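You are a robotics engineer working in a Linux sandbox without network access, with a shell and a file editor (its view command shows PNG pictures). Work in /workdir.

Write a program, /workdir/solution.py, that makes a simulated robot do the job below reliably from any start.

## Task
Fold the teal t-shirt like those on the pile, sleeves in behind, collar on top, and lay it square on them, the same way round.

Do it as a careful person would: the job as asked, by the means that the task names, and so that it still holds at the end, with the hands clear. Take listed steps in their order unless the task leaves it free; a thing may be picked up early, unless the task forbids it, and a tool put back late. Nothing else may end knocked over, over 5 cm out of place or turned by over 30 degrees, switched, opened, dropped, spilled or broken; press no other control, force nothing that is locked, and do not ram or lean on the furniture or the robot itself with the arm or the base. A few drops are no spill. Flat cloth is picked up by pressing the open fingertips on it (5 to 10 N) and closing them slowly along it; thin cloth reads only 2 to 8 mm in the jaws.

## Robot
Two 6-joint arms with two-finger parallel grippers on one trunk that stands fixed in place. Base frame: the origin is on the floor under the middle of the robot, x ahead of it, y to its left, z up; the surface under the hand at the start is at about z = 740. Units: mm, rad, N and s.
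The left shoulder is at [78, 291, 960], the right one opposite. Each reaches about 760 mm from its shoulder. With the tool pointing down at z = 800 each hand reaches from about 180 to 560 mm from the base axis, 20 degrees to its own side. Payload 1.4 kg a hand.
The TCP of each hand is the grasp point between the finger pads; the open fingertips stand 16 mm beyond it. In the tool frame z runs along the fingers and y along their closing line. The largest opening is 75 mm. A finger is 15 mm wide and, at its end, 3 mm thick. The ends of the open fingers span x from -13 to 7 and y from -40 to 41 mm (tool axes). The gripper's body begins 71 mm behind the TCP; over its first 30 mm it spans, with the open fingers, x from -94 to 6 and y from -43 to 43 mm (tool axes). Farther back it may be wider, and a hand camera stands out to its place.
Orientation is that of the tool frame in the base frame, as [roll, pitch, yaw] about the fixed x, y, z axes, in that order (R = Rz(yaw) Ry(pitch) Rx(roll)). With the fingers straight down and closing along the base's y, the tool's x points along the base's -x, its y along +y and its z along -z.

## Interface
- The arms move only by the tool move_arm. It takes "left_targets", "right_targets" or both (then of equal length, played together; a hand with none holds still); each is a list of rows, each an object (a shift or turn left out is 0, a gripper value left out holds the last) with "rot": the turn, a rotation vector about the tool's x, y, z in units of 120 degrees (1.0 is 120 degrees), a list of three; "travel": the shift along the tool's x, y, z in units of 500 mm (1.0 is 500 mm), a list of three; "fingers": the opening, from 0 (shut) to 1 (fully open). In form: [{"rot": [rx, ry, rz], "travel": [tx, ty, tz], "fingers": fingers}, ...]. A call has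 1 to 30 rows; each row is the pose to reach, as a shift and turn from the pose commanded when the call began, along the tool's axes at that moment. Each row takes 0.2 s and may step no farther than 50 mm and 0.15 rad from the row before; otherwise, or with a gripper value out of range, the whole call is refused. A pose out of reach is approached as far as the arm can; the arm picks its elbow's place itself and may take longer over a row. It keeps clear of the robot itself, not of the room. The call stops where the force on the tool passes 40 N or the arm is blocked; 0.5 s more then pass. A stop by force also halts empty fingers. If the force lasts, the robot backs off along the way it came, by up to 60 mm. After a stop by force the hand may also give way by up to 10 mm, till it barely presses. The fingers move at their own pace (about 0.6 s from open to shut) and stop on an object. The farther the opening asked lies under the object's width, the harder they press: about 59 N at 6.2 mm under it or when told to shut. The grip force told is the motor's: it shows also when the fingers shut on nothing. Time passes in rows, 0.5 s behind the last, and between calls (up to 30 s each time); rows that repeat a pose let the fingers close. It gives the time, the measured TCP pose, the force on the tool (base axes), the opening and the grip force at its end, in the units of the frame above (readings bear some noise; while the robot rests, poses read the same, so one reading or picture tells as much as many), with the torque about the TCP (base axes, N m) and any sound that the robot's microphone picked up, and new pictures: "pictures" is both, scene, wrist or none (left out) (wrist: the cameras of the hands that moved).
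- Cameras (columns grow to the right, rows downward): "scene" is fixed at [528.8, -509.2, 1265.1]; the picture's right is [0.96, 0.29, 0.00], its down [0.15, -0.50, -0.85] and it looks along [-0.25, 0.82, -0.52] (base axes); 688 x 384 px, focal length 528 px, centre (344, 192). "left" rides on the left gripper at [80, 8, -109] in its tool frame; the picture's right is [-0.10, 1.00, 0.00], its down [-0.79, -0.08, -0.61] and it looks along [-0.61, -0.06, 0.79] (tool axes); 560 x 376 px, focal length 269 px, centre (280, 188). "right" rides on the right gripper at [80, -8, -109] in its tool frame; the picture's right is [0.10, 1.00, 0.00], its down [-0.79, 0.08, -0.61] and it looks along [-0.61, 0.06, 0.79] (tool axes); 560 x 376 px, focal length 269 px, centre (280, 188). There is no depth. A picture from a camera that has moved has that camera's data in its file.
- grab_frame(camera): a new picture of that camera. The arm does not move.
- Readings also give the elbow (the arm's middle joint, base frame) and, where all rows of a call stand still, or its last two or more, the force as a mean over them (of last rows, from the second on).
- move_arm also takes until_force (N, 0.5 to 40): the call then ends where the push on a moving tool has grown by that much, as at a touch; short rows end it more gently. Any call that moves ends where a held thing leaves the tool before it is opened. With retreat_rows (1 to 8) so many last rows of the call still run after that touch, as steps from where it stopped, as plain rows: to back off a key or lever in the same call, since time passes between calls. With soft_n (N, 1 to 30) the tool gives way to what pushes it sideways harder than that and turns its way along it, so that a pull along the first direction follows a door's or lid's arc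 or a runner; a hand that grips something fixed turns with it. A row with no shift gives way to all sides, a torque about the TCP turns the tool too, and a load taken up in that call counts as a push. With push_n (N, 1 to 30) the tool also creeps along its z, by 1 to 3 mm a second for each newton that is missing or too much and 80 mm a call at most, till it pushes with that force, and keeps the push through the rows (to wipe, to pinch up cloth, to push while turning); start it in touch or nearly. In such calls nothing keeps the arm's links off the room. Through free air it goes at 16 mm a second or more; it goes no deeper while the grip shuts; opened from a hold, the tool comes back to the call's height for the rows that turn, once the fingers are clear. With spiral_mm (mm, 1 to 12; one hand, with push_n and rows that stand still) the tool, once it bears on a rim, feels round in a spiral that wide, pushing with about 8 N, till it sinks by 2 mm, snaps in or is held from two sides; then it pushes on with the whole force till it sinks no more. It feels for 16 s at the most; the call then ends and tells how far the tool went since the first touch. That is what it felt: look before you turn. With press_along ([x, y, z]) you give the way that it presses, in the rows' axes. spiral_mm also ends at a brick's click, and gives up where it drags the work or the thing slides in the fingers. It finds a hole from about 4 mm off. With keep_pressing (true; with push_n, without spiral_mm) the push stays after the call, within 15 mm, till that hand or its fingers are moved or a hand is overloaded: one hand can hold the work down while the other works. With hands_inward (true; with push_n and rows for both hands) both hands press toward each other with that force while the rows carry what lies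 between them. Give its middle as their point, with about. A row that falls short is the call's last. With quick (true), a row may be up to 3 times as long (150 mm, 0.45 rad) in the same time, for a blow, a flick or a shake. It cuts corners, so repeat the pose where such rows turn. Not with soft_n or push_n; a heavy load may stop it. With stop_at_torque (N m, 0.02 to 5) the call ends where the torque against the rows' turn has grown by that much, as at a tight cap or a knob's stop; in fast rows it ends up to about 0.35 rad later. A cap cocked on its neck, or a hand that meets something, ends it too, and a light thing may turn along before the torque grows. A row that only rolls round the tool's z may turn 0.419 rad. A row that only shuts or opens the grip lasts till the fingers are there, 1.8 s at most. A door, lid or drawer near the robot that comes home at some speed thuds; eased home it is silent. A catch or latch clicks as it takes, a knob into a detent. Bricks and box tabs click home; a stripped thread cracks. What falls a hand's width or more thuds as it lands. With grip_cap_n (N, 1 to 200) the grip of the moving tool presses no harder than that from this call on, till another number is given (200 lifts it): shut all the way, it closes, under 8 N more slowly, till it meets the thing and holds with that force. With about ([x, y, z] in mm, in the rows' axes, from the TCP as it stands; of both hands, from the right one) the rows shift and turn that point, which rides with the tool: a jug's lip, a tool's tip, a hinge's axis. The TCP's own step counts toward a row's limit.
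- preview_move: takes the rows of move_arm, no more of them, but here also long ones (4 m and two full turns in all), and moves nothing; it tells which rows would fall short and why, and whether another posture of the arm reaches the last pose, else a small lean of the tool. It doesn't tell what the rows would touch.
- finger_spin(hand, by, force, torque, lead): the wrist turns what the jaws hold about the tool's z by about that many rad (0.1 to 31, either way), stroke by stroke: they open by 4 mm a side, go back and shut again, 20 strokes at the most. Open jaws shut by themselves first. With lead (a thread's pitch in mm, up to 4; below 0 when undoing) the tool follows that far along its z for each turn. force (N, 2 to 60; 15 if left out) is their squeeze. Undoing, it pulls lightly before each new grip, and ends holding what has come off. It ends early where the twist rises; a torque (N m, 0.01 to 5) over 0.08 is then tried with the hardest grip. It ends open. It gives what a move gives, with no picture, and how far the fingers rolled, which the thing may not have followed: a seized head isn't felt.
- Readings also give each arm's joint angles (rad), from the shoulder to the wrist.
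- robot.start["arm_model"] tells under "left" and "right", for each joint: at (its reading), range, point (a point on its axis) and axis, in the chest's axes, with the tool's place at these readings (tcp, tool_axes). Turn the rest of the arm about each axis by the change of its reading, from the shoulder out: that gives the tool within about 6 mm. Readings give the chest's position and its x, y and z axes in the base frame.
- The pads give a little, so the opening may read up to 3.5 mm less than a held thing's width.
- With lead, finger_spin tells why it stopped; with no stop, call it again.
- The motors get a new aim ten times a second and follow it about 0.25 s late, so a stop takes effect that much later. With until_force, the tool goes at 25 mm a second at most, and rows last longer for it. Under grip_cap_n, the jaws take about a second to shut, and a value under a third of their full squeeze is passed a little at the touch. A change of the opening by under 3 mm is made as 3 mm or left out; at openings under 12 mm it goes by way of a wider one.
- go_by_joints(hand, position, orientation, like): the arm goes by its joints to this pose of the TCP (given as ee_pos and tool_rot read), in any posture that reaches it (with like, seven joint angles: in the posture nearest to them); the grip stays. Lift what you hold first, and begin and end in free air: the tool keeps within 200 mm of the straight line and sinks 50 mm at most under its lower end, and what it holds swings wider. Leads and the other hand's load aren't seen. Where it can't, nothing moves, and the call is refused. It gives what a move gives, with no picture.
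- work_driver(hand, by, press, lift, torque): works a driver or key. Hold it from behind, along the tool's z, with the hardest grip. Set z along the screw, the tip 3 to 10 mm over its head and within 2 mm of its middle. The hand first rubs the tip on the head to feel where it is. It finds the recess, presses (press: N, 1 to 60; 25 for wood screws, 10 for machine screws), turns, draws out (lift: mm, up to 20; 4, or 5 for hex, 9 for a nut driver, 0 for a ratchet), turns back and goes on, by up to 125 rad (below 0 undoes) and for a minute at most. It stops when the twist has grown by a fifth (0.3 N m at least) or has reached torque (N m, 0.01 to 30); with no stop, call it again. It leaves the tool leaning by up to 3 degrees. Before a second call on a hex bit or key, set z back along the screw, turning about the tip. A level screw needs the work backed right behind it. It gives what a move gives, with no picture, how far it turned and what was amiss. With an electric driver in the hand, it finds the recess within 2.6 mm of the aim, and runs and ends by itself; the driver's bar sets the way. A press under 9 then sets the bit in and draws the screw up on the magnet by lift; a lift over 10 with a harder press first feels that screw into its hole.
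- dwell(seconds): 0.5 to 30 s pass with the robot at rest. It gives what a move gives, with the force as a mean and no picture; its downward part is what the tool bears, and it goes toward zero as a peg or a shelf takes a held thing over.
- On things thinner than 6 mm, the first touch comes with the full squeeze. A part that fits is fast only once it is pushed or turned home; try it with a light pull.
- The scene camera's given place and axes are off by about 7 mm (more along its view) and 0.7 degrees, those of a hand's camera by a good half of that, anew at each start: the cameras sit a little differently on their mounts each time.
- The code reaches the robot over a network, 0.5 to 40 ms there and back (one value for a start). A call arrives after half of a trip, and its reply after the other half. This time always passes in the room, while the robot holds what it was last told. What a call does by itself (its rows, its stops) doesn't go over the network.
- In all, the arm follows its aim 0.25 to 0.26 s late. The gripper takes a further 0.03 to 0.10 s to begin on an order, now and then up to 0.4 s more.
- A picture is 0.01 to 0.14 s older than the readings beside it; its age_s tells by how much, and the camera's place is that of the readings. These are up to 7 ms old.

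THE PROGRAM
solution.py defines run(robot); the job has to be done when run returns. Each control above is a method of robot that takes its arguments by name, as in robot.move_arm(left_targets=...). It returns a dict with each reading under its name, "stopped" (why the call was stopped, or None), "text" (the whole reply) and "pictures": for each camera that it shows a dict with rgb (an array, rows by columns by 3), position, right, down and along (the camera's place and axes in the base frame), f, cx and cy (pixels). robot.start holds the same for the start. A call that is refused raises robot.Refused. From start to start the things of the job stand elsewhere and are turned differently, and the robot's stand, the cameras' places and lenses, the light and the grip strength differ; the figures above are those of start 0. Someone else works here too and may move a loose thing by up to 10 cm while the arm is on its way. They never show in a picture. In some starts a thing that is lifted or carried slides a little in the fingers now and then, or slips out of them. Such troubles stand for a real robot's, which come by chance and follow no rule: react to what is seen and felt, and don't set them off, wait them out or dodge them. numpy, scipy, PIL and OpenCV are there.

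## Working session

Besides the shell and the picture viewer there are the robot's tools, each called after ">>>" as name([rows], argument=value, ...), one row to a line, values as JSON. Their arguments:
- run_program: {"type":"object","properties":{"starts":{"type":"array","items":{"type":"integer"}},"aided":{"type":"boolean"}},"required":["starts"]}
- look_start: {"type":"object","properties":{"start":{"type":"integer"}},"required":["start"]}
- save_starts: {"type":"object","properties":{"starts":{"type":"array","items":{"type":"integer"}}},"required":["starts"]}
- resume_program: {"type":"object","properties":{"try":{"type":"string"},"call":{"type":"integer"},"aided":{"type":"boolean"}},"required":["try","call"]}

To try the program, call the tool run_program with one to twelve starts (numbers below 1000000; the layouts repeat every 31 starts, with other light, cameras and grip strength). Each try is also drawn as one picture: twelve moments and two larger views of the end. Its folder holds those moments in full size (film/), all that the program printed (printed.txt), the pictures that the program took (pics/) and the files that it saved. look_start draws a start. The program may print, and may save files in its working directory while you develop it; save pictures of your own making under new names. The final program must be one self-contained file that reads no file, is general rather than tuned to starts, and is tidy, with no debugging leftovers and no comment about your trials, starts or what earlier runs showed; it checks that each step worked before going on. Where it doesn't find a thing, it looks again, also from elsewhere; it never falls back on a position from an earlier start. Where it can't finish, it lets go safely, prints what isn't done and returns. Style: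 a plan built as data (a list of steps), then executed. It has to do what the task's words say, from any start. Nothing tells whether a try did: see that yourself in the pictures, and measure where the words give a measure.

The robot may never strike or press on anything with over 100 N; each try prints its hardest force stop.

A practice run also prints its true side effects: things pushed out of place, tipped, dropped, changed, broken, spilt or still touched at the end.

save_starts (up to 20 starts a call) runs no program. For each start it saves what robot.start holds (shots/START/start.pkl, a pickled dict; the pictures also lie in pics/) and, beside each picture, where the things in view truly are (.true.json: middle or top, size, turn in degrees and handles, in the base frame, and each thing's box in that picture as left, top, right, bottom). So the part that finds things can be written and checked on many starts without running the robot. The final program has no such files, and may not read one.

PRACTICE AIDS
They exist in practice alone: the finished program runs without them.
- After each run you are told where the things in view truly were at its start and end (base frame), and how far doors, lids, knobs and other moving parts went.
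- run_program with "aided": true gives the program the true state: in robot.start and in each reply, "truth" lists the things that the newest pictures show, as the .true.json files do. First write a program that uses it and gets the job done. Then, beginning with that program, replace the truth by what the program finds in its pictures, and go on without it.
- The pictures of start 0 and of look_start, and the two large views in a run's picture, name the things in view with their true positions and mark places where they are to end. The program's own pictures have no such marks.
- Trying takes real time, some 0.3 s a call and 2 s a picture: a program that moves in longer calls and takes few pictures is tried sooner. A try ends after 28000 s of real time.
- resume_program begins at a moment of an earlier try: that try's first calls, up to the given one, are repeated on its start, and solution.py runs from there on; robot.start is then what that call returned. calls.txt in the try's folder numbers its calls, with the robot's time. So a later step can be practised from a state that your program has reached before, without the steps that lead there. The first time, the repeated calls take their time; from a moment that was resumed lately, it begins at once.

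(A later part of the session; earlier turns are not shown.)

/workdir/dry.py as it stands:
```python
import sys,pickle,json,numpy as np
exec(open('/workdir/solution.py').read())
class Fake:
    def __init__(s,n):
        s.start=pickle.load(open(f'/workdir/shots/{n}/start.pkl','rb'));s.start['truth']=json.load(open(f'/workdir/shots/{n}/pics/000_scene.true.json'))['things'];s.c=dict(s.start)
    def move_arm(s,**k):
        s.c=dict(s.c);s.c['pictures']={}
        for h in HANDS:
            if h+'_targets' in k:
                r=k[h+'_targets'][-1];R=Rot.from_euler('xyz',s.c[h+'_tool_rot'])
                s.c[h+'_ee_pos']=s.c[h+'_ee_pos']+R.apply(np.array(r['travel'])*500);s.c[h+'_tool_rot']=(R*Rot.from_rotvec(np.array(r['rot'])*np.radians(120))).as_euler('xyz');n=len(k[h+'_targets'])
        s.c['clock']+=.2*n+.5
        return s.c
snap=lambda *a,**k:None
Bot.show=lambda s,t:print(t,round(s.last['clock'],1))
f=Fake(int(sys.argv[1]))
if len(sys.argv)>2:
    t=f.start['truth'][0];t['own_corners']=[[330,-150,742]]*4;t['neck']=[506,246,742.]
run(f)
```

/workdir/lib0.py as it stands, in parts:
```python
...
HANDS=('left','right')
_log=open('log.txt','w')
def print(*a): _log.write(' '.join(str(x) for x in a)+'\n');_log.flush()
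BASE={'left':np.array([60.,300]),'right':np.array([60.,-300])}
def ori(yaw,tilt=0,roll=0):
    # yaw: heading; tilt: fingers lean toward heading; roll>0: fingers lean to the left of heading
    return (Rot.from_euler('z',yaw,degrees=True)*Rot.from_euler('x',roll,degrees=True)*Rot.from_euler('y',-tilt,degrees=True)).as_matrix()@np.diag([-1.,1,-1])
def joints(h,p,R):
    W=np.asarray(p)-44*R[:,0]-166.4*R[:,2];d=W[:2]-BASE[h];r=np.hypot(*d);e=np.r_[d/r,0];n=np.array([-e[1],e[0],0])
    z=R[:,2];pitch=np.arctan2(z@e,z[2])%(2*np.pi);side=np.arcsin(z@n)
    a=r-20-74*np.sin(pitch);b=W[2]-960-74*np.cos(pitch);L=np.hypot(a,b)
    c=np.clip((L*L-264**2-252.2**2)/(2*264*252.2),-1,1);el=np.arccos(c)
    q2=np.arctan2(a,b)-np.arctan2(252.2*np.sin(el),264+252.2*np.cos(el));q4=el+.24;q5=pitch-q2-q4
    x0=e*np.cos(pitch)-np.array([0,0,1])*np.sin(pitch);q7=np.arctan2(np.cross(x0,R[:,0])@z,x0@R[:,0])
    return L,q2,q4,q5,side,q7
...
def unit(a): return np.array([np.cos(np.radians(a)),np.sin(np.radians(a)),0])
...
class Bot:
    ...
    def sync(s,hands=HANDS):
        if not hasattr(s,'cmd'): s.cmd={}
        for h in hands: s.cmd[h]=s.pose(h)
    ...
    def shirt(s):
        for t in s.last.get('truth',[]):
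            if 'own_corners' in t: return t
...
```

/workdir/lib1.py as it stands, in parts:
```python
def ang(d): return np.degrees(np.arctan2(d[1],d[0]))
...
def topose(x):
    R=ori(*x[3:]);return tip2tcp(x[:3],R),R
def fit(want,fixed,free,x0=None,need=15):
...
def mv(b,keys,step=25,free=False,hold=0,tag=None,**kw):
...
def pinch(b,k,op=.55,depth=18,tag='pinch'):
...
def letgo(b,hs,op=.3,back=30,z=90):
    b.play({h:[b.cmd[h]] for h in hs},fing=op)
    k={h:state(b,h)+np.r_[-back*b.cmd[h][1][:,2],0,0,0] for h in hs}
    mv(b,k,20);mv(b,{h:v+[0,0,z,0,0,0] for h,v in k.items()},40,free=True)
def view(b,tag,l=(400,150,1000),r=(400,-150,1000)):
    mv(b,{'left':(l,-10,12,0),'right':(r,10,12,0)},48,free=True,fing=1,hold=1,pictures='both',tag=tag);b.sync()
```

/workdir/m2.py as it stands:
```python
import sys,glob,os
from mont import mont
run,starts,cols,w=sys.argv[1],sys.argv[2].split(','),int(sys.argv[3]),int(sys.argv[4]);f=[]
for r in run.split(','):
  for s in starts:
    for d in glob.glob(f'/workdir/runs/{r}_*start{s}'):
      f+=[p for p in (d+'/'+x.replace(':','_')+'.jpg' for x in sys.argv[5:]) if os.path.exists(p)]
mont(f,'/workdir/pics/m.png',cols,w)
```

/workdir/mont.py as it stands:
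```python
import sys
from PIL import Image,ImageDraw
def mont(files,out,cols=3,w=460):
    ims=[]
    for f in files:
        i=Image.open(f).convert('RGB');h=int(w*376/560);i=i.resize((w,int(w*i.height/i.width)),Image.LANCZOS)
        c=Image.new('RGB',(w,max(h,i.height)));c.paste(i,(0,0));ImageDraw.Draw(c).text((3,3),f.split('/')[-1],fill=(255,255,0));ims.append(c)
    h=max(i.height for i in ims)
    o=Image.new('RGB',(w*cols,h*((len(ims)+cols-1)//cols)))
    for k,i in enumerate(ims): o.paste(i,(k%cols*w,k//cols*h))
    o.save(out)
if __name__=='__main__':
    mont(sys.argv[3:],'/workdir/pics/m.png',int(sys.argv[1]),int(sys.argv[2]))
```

View /workdir/pics/m.png

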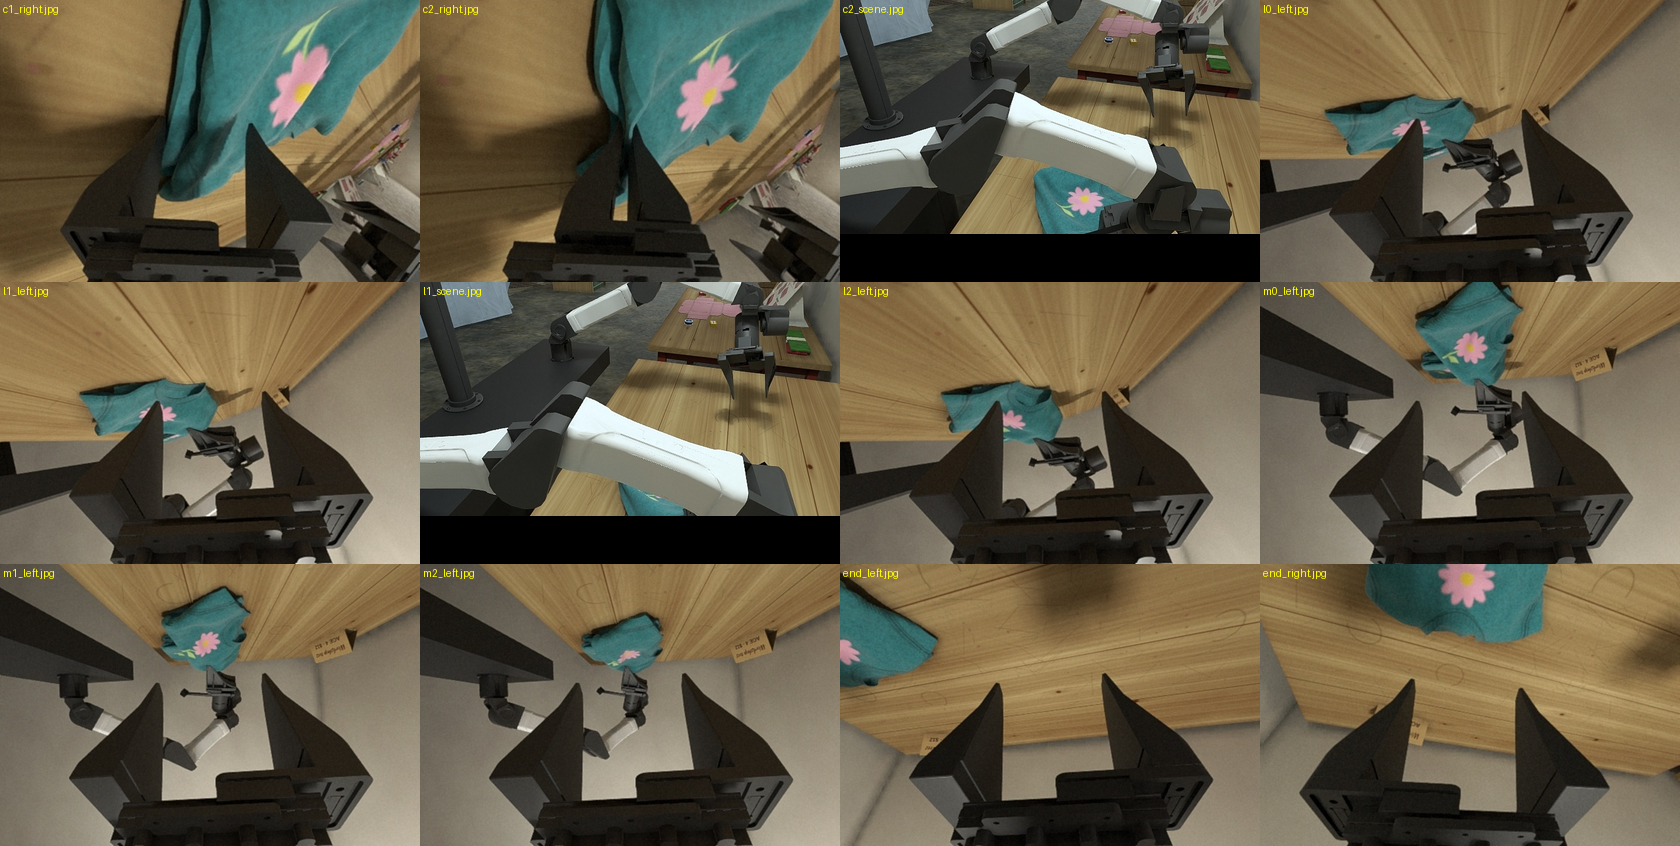

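```bash
cd /workdir && python3 - <<'E'
from PIL import Image
d='runs/014_start0/'
f=Image.open(d+'film.png');print(f.size)
ims=[Image.open(d+x+'_left.jpg').rotate(180) for x in('l0','l1','l2','m0','m1','m2')]
W=Image.new('RGB',(1500,400+2*330))
W.paste(f.crop((0,600,1280,1000)),(0,0))
for i,m in enumerate(ims):
    box=(260,150,500,308) if i<3 else (215,190,455,348) if i>3 else (215,210,455,368)
    W.paste(m.crop(box).resize((500,330),Image.LANCZOS),(500*(i%3),400+330*(i//3)))
W.save('pics/m.png')
E
```

```text
(1280, 1000)
```

View /workdir/pics/m.png

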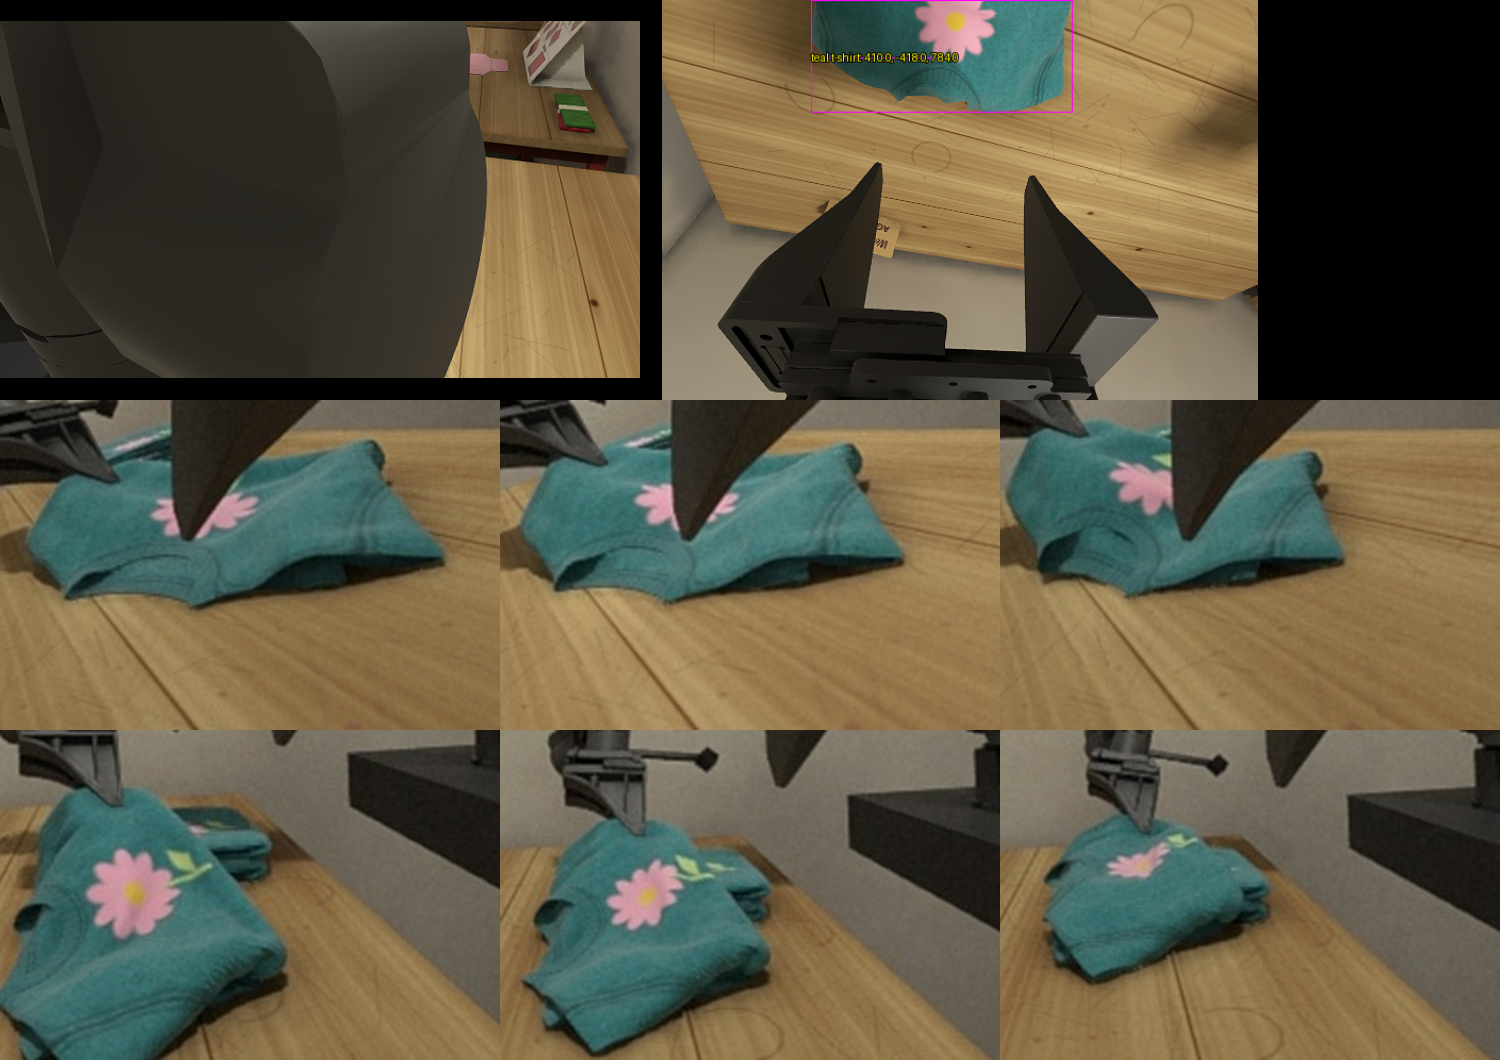

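```bash
cd /workdir
grep -A4 '^foldB' runs/009_start*/log.txt | grep 'own\|foldB'
cat > e12.py <<'E'
def run(robot):
    b=Bot(robot);b.n=26
    t=b.shirt();c=np.array(t['own_corners']);n=np.array(t['neck']);a=ang(n-(c[0]+c[1])/2);m=n-214*unit(a);m[2]=740;print(m,a)
    h,hw={(461,276):(235,55),(420,289):(135,70)}.get(tuple(np.round(n[:2]).astype(int)),(175,58));u=unit(a);print(h,hw)
    def ln(x,z,r=0,e=3):
        c=m+x*u+z*Z;w=(hw+e)*unit(a+90)
        return {'left':(c+w,a-90,30,r),'right':(c-w,a-90,0,r)}
    pinch(b,ln(0,0,0,0),op=.5)
    mv(b,[ln(0,h,10)],hold=2,fing=0,pictures='both',tag='up')
    x=-max(218-h,0)-np.sqrt(max(218**2-h*h,0))*.9
    mv(b,[ln(x-20,h-15,25)],hold=2,fing=0,pictures='both',tag='turned');x=-218-max(218-h,0)
    mv(b,[ln(x+25,min(50,h),35),ln(x,12,35)],22,hold=1,fing=0,pictures='both',tag='down')
    letgo(b,HANDS);view(b,'end',(450,60,1030),(450,-200,1030))
E
cat lib0.py col.py lib1.py e12.py > solution.py; python3 dry.py 0 1; cat log.txt
```

```text
runs/009_start0/log.txt:foldB call 26 t=62.9 real 258 
runs/009_start0/log.txt-    own [[338, -129, 742], [423, -137, 741], [370, 213, 753], [390, 200, 741]] neck [420.0, 289.0, 742.0] top 766.0 0.56 
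runs/009_start18/log.txt:foldB call 26 t=63.1 real 222 
runs/009_start18/log.txt-    own [[391, -80, 742], [417, -88, 742], [470, -32, 749], [384, 153, 750]] neck [413.0, 222.0, 744.0] top 800.0 0.42 
runs/009_start20/log.txt:foldB call 26 t=62.8 real 263 
runs/009_start20/log.txt-    own [[323, -125, 742], [417, -121, 741], [367, 231, 745], [444, 210, 741]] neck [413.0, 301.0, 742.0] top 762.0 0.56 
runs/009_start23/log.txt:foldB call 26 t=59.5 real 248 
runs/009_start23/log.txt-    own [[339, -126, 742], [421, -134, 741], [344, 214, 746], [392, 195, 741]] neck [405.0, 293.0, 742.0] top 762.0 0.53 
[419.08636826  50.4443286  740.        ] 66.03751102542182
175 58
pinch 5.0
up 7.5
     {'left': [363.0, 75.0, 915.0, -24.0, 30.0, 11.0], 'right': [475.0, 26.0, 915.0, -25.0, 4.0, 16.0]}
turned 10.0
     {'left': [290.0, -89.0, 900.0, -24.0, 30.0, 25.0], 'right': [402.0, -139.0, 900.0, -24.0, 0.0, 25.0]}
down 12.7
     {'left': [257.0, -163.0, 752.0, -25.0, 2.0, -3.0], 'right': [369.0, -213.0, 752.0, -23.0, -6.0, 31.0]}
end 17.7
     {'left': [451.0, 59.0, 1028.0, -10.0, 21.0, -4.0], 'right': [450.0, -200.0, 1029.0, 10.0, 15.0, 0.0]}
```

>>> resume_program(try="009_start0", call=26, aided=true)

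```text
start 0: the program ran to its end; ended at 93 s after 11 calls; force stops 0; side effects: none; picture: runs/015_start0/film.png
truly, at the start (base frame, mm): teal t-shirt middle [488.0, 23.0, 742.0], its own corners (two of the hem, then the upper outer ends) [[236.0, 156.0, 742.0], [282.0, -174.0, 742.0], [637.0, -211.0, 743.0], [567.0, 289.0, 743.0]], the middle of its top edge [689.0, 51.0, 742.0], 100% lying open; folded teal t-shirt middle [380.0, -452.0, 771.0], turned -90.0 degrees; folded teal t-shirt middle [390.0, -449.0, 750.0], turned -92.0 degrees
truly, at the end (base frame, mm): teal t-shirt middle [372.0, -153.0, 754.0], its own corners (two of the hem, then the upper outer ends) [[339.0, -161.0, 741.0], [438.0, -96.0, 746.0], [340.0, -84.0, 752.0], [328.0, -109.0, 741.0]], the middle of its top edge [324.0, -33.0, 742.0], 34% lying open; folded teal t-shirt middle [380.0, -452.0, 771.0], turned -90.0 degrees; folded teal t-shirt middle [390.0, -449.0, 750.0], turned -92.0 degrees
```

>>> resume_program(try="008_start0", call=26, aided=true)

```text
start 0: the program ran to its end; ended at 88 s after 11 calls; force stops 0; side effects: none; picture: runs/016_start0/film.png
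truly, at the start (base frame, mm): teal t-shirt middle [488.0, 23.0, 742.0], its own corners (two of the hem, then the upper outer ends) [[236.0, 156.0, 742.0], [282.0, -174.0, 742.0], [637.0, -211.0, 743.0], [567.0, 289.0, 743.0]], the middle of its top edge [689.0, 51.0, 742.0], 100% lying open; folded teal t-shirt middle [380.0, -452.0, 771.0], turned -90.0 degrees; folded teal t-shirt middle [390.0, -449.0, 750.0], turned -92.0 degrees
truly, at the end (base frame, mm): teal t-shirt middle [301.0, -13.0, 755.0], its own corners (two of the hem, then the upper outer ends) [[273.0, 67.0, 742.0], [400.0, -3.0, 742.0], [418.0, 51.0, 748.0], [247.0, 78.0, 742.0]], the middle of its top edge [278.0, 91.0, 760.0], 35% lying open; folded teal t-shirt middle [380.0, -452.0, 771.0], turned -90.0 degrees; folded teal t-shirt middle [390.0, -449.0, 750.0], turned -92.0 degrees
```

>>> resume_program(try="009_start20", call=26, aided=true)

```text
start 20: the program ran to its end; ended at 88 s after 11 calls; force stops 0; side effects: none; picture: runs/017_start20/film.png
truly, at the start (base frame, mm): teal t-shirt middle [474.0, -13.0, 742.0], its own corners (two of the hem, then the upper outer ends) [[219.0, 114.0, 742.0], [272.0, -214.0, 742.0], [628.0, -244.0, 743.0], [547.0, 254.0, 743.0]], the middle of its top edge [674.0, 19.0, 742.0], 100% lying open; folded teal t-shirt middle [429.0, -432.0, 771.0], turned -60.0 degrees; folded teal t-shirt middle [435.0, -427.0, 750.0], turned -62.0 degrees
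truly, at the end (base frame, mm): teal t-shirt middle [339.0, -26.0, 756.0], its own corners (two of the hem, then the upper outer ends) [[265.0, 0.0, 741.0], [414.0, -112.0, 742.0], [391.0, 158.0, 744.0], [348.0, -11.0, 758.0]], the middle of its top edge [315.0, 39.0, 742.0], 30% lying open; folded teal t-shirt middle [429.0, -432.0, 771.0], turned -60.0 degrees; folded teal t-shirt middle [435.0, -427.0, 750.0], turned -62.0 degrees
```

```bash
cd /workdir; for d in 015_start0 016_start0 017_start20; do grep -v '^     {' runs/$d/log.txt | grep 'own\|NOTE\|TIGHT\|^[0-9]\|^up' -A0 | grep -v '^--' | cut -c1-150; grep -A2 '^up' runs/$d/log.txt | grep -o 'gap.*'; done; python3 m2.py 015,016,017 0,20 4 420 up:scene turned:scene end:left end:right
```

```text
135 70
    own [[338, -124, 742], [428, -123, 742], [370, 198, 752], [390, 189, 741]] neck [415.0, 273.0, 742.0] top 768.0 0.5 
up call 31 t=76.1 real 61 
    own [[322, -38, 742], [425, -58, 741], [345, 160, 758], [361, 147, 741]] neck [394.0, 238.0, 742.0] top 877.0 0.37 
    own [[333, -150, 741], [440, -90, 745], [344, -67, 752], [329, -91, 741]] neck [335.0, -16.0, 742.0] top 866.0 0.26 
down call 33 t=82.2 real 102 
    own [[332, -158, 741], [436, -99, 745], [337, -83, 755], [326, -106, 741]] neck [324.0, -31.0, 742.0] top 784.0 0.33 
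    own [[339, -161, 741], [438, -96, 746], [340, -84, 752], [328, -109, 741]] neck [324.0, -33.0, 742.0] top 777.0 0.34 
gap 3.3 58.4
gap 6.3 27.4
235 55
    own [[264, -82, 742], [330, -113, 742], [387, 217, 750], [438, 183, 741]] neck [452.0, 272.0, 742.0] top 764.0 0.51 
up call 31 t=75.3 real 41 
    own [[292, 66, 759], [436, -2, 777], [429, 53, 752], [286, 128, 793]] neck [315.0, 126.0, 774.0] top 988.0 0.16 
    own [[273, 65, 743], [405, -1, 746], [422, 59, 741], [284, 121, 786]] neck [311.0, 121.0, 771.0] top 980.0 0.16 
down call 33 t=81.0 real 62 
    own [[273, 66, 743], [400, -3, 742], [417, 50, 749], [249, 75, 742]] neck [278.0, 89.0, 764.0] top 786.0 0.32 
    own [[273, 67, 742], [400, -3, 742], [418, 51, 748], [247, 78, 742]] neck [278.0, 91.0, 760.0] top 786.0 0.35 
gap 3.9 19.9
gap 1.8 33.2
175 58
    own [[316, -120, 742], [418, -120, 741], [359, 218, 746], [438, 206, 741]] neck [391.0, 288.0, 742.0] top 762.0 0.55 
up call 31 t=76.5 real 38 
    own [[266, 1, 742], [414, -112, 742], [346, 207, 741], [366, 115, 743]] neck [343.0, 210.0, 742.0] top 915.0 0.37 
    own [[266, 0, 741], [414, -112, 742], [372, 179, 744], [349, -3, 756]] neck [314.0, 47.0, 742.0] top 910.0 0.25 
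down call 33 t=82.5 real 60 
    own [[265, 0, 741], [414, -112, 742], [391, 158, 744], [347, -13, 758]] neck [315.0, 37.0, 742.0] top 802.0 0.3 
    own [[265, 0, 741], [414, -112, 742], [391, 158, 744], [348, -11, 758]] neck [315.0, 39.0, 742.0] top 796.0 0.3 
gap 3.4 13.2
gap 0.0 43.4
```

View /workdir/pics/m.png

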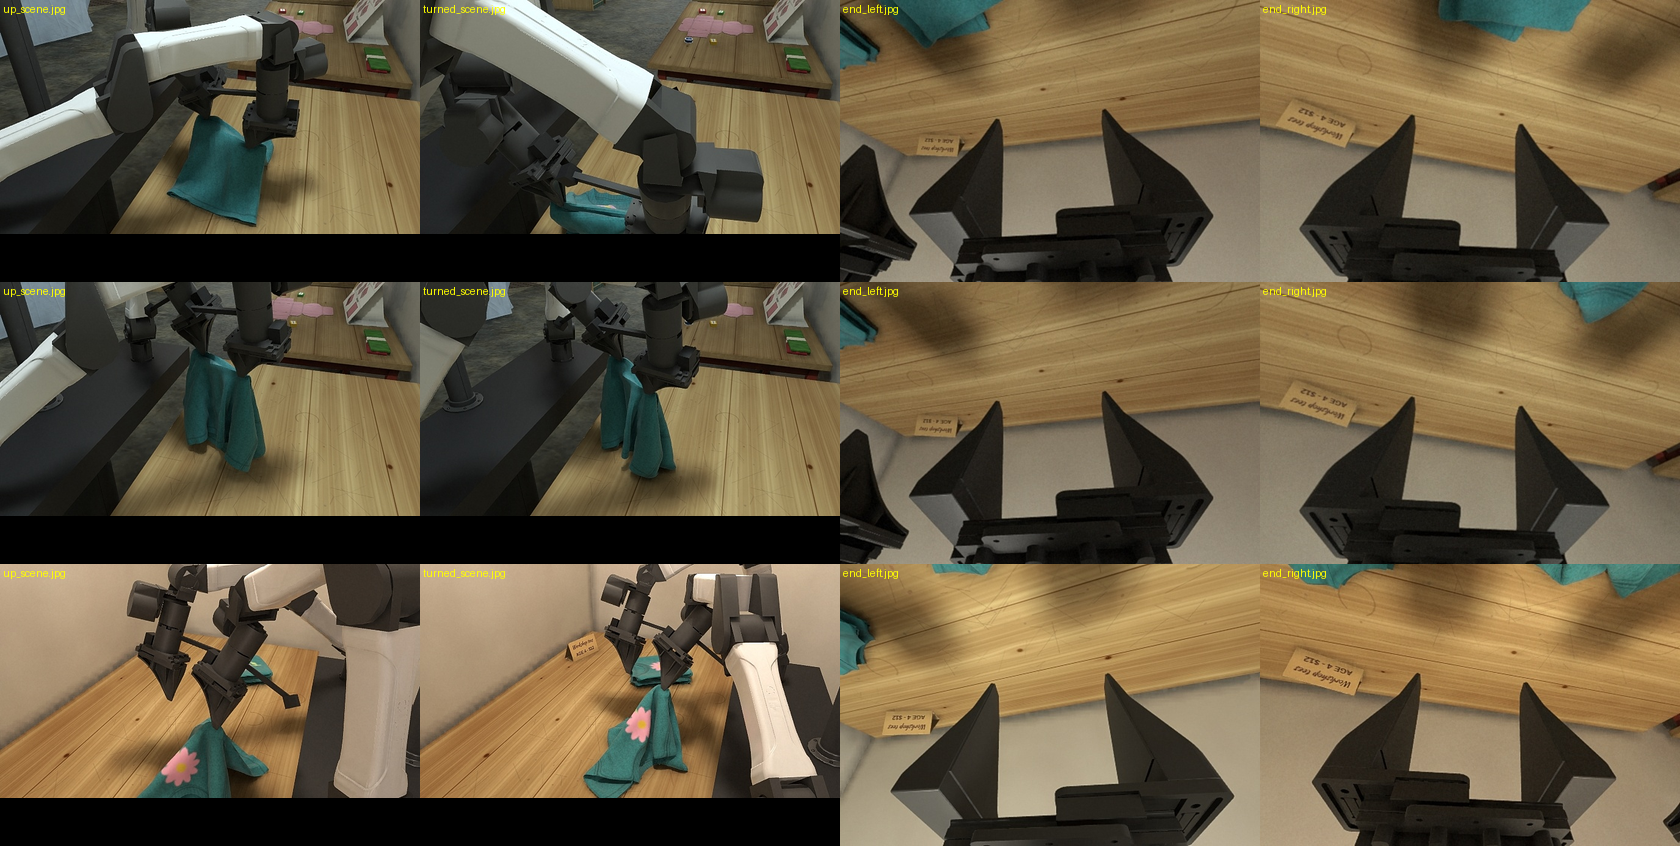

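```bash
cd /workdir && python3 - <<'E'
from PIL import Image
d='runs/015_start0/'
ims=[Image.open(d+x+'.jpg') for x in('up_left','turned_left','down_left','up_right','turned_right','end_scene')]
W=Image.new('RGB',(1500,2*330))
for i,m in enumerate(ims): W.paste((m.rotate(180) if i<5 else m).resize((500,330),Image.LANCZOS),(500*(i%3),330*(i//3)))
W.save('pics/m.png')
E
cat > t2.py <<'E'
src=open('lib0.py').read().replace("open('log.txt','w')","None");exec(src.replace('def print(','def _p('));exec(open('col.py').read());exec(open('lib1.py').read())
np.set_printoptions(linewidth=200,suppress=True)
for m,a in (((450,0),0),((450,0),15),((450,-20),30),((430,0),45),((375,80),66)):
  for r in (60,72):
    for x,z in ((0,30),(0,240),(-130,30),(100,240)):
        c=np.r_[m,740.+z]+x*unit(a);w=38*unit(a+90)
        X,d,g=fit({'left':np.r_[c+w,a,0,-r],'right':np.r_[c-w,a,0,r]},{},False)
        print(m,a,r,(x,z),d.round(),g.round(),np.degrees([joints(h,*topose(X[h]))[3:] for h in HANDS]).round().ravel())
E
python3 t2.py
```

```text
(450, 0) 0 60 (0, 30) [  0.  -0.  13.   0.  -0. -13.] [108. 183.  15. 108. 183.  15.  15.] [ 21. -45. -23.  21.  45.  23.]
(450, 0) 0 60 (0, 240) [0. 0. 0. 0. 0. 0.] [ 82. 260. 205.  82. 260. 205.  32.] [ 45. -57. -26.  45.  57.  26.]
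(450, 0) 0 60 (-130, 30) [  0.  -0.  13.   0.  -0. -13.] [157.  53.  15. 157.  53.  15.  15.] [ -6. -43. -32.  -6.  43.  32.]
(450, 0) 0 60 (100, 240) [ 1.  4. -1. -1.  4.  1.] [ 15. 326. 202.  15. 326. 202.  34.] [ 54. -57. -30.  54.  57.  30.]
(450, 0) 0 72 (0, 30) [  0.  -0.  25.   0.  -0. -25.] [107. 183.  15. 107. 183.  15.  15.] [ 21. -45. -23.  21.  45.  23.]
(450, 0) 0 72 (0, 240) [0. 0. 0. 0. 0. 0.] [ 66. 243. 187.  66. 243. 187.  49.] [ 25. -69. -34.  25.  69.  34.]
(450, 0) 0 72 (-130, 30) [  0.  -0.  25.   0.  -0. -25.] [156.  53.  15. 156.  53.  15.  15.] [ -5. -43. -32.  -5.  43.  32.]
(450, 0) 0 72 (100, 240) [ 0.  1. -0. -0.  1.  0.] [ 15. 324. 186.  15. 324. 186.  49.] [ 50. -70. -30.  50.  70.  30.]
(450, 0) 15 60 (0, 30) [  0.  -0.  13.  -0.  -0. -13.] [169. 150.  15.  42. 222.  15.  15.] [ -4. -38. -43.  51.  47.   3.]
(450, 0) 15 60 (0, 240) [ 0.  0.  0. -0.  2.  0.] [136. 234. 205.  15. 288. 205.  32.] [ 16. -49. -49.  81.  60.   2.]
(450, 0) 15 60 (-130, 30) [  0.  -0.  13.  -0.  -0. -13.] [125.  25.  15. 141.  96.  15.  15.] [-29. -31. -57.  25.  47.   4.]
(450, 0) 15 60 (100, 240) [ 0.  0.  0. -3. 15.  6.] [ 63. 305. 205.  15. 324. 195.  36.] [ 34. -52. -42.  46.  61.  32.]
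(450, 0) 15 72 (0, 30) [  0.  -0.  25.   0.  -0. -25.] [168. 150.  15.  41. 222.  15.  15.] [ -3. -39. -43.  52.  47.   2.]
(450, 0) 15 72 (0, 240) [ 0.  0.  0. -0.  1. -0.] [106. 213. 187.  15. 277. 187.  49.] [-10. -57. -60.  84.  72.  -5.]
(450, 0) 15 72 (-130, 30) [  0.  -0.  25.   0.  -0. -25.] [126.  25.  15. 140.  97.  15.  15.] [-29. -31. -57.  25.  47.   3.]
(450, 0) 15 72 (100, 240) [ 0.  0.  0. -3. 11.  5.] [ 90. 288. 187.  15. 327. 179.  52.] [  7. -62. -53.  37.  73.  37.]
(450, -20) 30 60 (0, 30) [  0.  -0.  13.  -1.   6. -13.] [184. 126.  15.  15. 246.  15.  15.] [-23. -26. -64.  69.  47. -13.]
(450, -20) 30 60 (0, 240) [ 0.  0.  0. -3. 14.  0.] [173. 217. 205.  15. 285. 204.  32.] [ -2. -33. -68.  81.  61.  -5.]
(450, -20) 30 60 (-130, 30) [ -0.  -1.  13.  -0.  -0. -13.] [128.  15.  15. 104. 152.  15.  15.] [-38. -13. -78.  57.  44. -25.]
(450, -20) 30 60 (100, 240) [ 0.  0.  0. -5. 27.  2.] [135. 275. 205.  15. 320. 197.  32.] [  9. -41. -60.  45.  59.  27.]
(450, -20) 30 72 (0, 30) [ -0.  -0.  25.  -1.   6. -25.] [185. 126.  15.  15. 246.  15.  15.] [-23. -26. -64.  69.  47. -13.]
(450, -20) 30 72 (0, 240) [ 0.  0.  0. -2. 16. -4.] [149. 184. 187.  15. 280. 192.  45.] [-28. -38. -75.  83.  69.  -8.]
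(450, -20) 30 72 (-130, 30) [ -0.  -1.  25.  -0.   0. -25.] [128.  15.  15. 105. 151.  15.  15.] [-38. -13. -78.  57.  45. -25.]
(450, -20) 30 72 (100, 240) [ 0.  0.  0. -5. 23.  4.] [141. 254. 187.  15. 324. 179.  50.] [-18. -47. -69.  36.  73.  36.]
(430, 0) 45 60 (0, 30) [  1.  -1.  12.  -3.  13. -13.] [129.  92.  15.  15. 245.  15.  14.] [-38. -13. -79.  68.  48. -19.]
(430, 0) 45 60 (0, 240) [ 0.  0.  0. -4. 24. -8.] [130. 162. 205.  15. 282. 214.  25.] [ -9. -16. -81.  79.  55.  -9.]
(430, 0) 45 60 (-130, 30) [  0.  -6.  15.  -0.   1. -12.] [ 89.  15.  15.  41. 180.  14.  14.] [-37.  -4. -93.  76.  40. -40.]
(430, 0) 45 60 (100, 240) [ 0.  0.  0. -7. 33.  6.] [164. 206. 205.  15. 306. 190.  34.] [ -4. -29. -71.  41.  65.  28.]
(430, 0) 45 72 (0, 30) [  1.  -0.  24.  -4.  13. -25.] [128.  91.  15.  15. 245.  15.  14.] [-39. -12. -79.  68.  48. -19.]
(430, 0) 45 72 (0, 240) [ 0.  0.  0. -6. 24. -2.] [103. 122. 187.  15. 272. 187.  46.] [-35. -18. -84.  82.  72. -11.]
(430, 0) 45 72 (-130, 30) [ -0.  -6.  27.  -0.   1. -24.] [ 90.  15.  15.  43. 180.  14.  14.] [-37.  -4. -92.  76.  40. -40.]
(430, 0) 45 72 (100, 240) [ 0.  0.  0. -9. 32. -6.] [142. 169. 187.  15. 305. 191.  42.] [-30. -34. -77.  41.  64.  28.]
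(375, 80) 66 60 (0, 30) [  2.  -2.  12.  -8.  21. -15.] [ 37.  32.  14.  15. 218.  14.  13.] [-59.   6. -97.  62.  49. -17.]
(375, 80) 66 60 (0, 240) [ 0.  0.  0. -7. 33. -3.] [ 75.  73. 205.  15. 255. 203.  28.] [ -1.   9. -95.  72.  62.  -6.]
(375, 80) 66 60 (-130, 30) [  2. -11.  19.  -2.   8. -12.] [ 15.  14.  14.  15. 168.  14.  11.] [ -38.   10. -114.   84.   41.  -46.]
(375, 80) 66 60 (100, 240) [ 0.  0.  0. -9. 41. 10.] [ 81.  83. 205.  15. 261. 183.  35.] [ -1. -18. -79.  29.  67.  37.]
(375, 80) 66 72 (0, 30) [  2.  -2.  24.  -7.  21. -27.] [ 37.  32.  14.  15. 218.  14.  13.] [-60.   6. -97.  62.  49. -17.]
(375, 80) 66 72 (0, 240) [ 0.  0.  0. -5. 35. -5.] [ 33.  25. 187.  16. 250. 189.  43.] [-25.  10. -93.  71.  71.  -4.]
(375, 80) 66 72 (-130, 30) [  2. -11.  31.  -3.   8. -24.] [ 15.  14.  14.  15. 168.  13.  11.] [ -38.   10. -114.   84.   41.  -45.]
(375, 80) 66 72 (100, 240) [ 0.  0.  0. -8. 36. 13.] [ 39.  37. 187.  15. 273. 167.  55.] [-26. -21. -83.   5.  80.  62.]
```

View /workdir/pics/m.png

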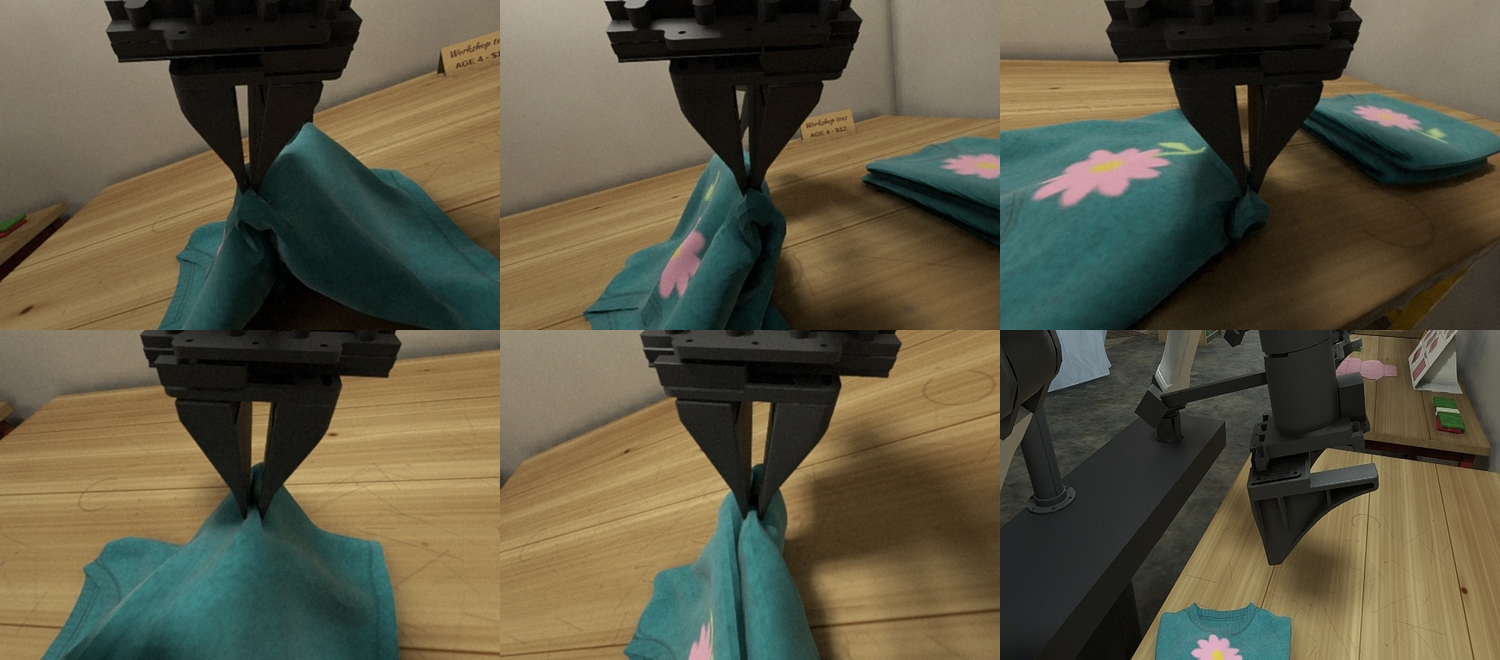

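```bash
cd /workdir && cat >> lib1.py <<'E'
def aimed(at,yaw,dist=300,H=400):
    t=np.degrees(np.arctan2(dist,H))-19;R=ori(yaw,t);c=np.r_[at[0],at[1],740+H]-dist*unit(yaw)
    return (c-R@[83,0,-125],yaw,t,0)
def see(b,tag,at,yl=-60,yr=60,dist=300,H=380):
    mv(b,{'left':aimed(at,yl,dist,H),'right':aimed(at,yr,dist,H)},48,free=True,fing=1,hold=1,pictures='both',tag=tag);b.sync()
E
cat > e13.py <<'E'
def run(robot):
    b=Bot(robot);at=b.shirt()['centre']
    see(b,'s1',at);see(b,'s2',at,-110,110,300,200)
E
cat lib0.py col.py lib1.py e13.py > solution.py; python3 dry.py 0; cat log.txt
```

```text
s1 2.5
     {'left': [398.0, 179.0, 1029.0, -60.0, 19.0, 0.0], 'right': [398.0, -133.0, 1029.0, 60.0, 19.0, 0.0]}
s2 4.6
     {'left': [542.0, 171.0, 890.0, -108.0, 34.0, 7.0], 'right': [542.0, -125.0, 890.0, 108.0, 35.0, -7.0]}
```

>>> resume_program(try="015_start0", call=37, aided=true)

```text
start 0: the program ran to its end; ended at 98 s after 2 calls; force stops 0; side effects: none; picture: runs/018_start0/film.png
truly, at the start (base frame, mm): teal t-shirt middle [488.0, 23.0, 742.0], its own corners (two of the hem, then the upper outer ends) [[236.0, 156.0, 742.0], [282.0, -174.0, 742.0], [637.0, -211.0, 743.0], [567.0, 289.0, 743.0]], the middle of its top edge [689.0, 51.0, 742.0], 100% lying open; folded teal t-shirt middle [380.0, -452.0, 771.0], turned -90.0 degrees; folded teal t-shirt middle [390.0, -449.0, 750.0], turned -92.0 degrees
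truly, at the end (base frame, mm): teal t-shirt middle [372.0, -153.0, 754.0], its own corners (two of the hem, then the upper outer ends) [[339.0, -161.0, 741.0], [438.0, -96.0, 746.0], [340.0, -84.0, 752.0], [328.0, -109.0, 741.0]], the middle of its top edge [324.0, -33.0, 742.0], 34% lying open; folded teal t-shirt middle [380.0, -452.0, 771.0], turned -90.0 degrees; folded teal t-shirt middle [390.0, -449.0, 750.0], turned -92.0 degrees
```

```bash
cd /workdir; python3 m2.py 018 0 2 700 s1:left s1:right s2:left s2:right
```

```text
(no output)
```

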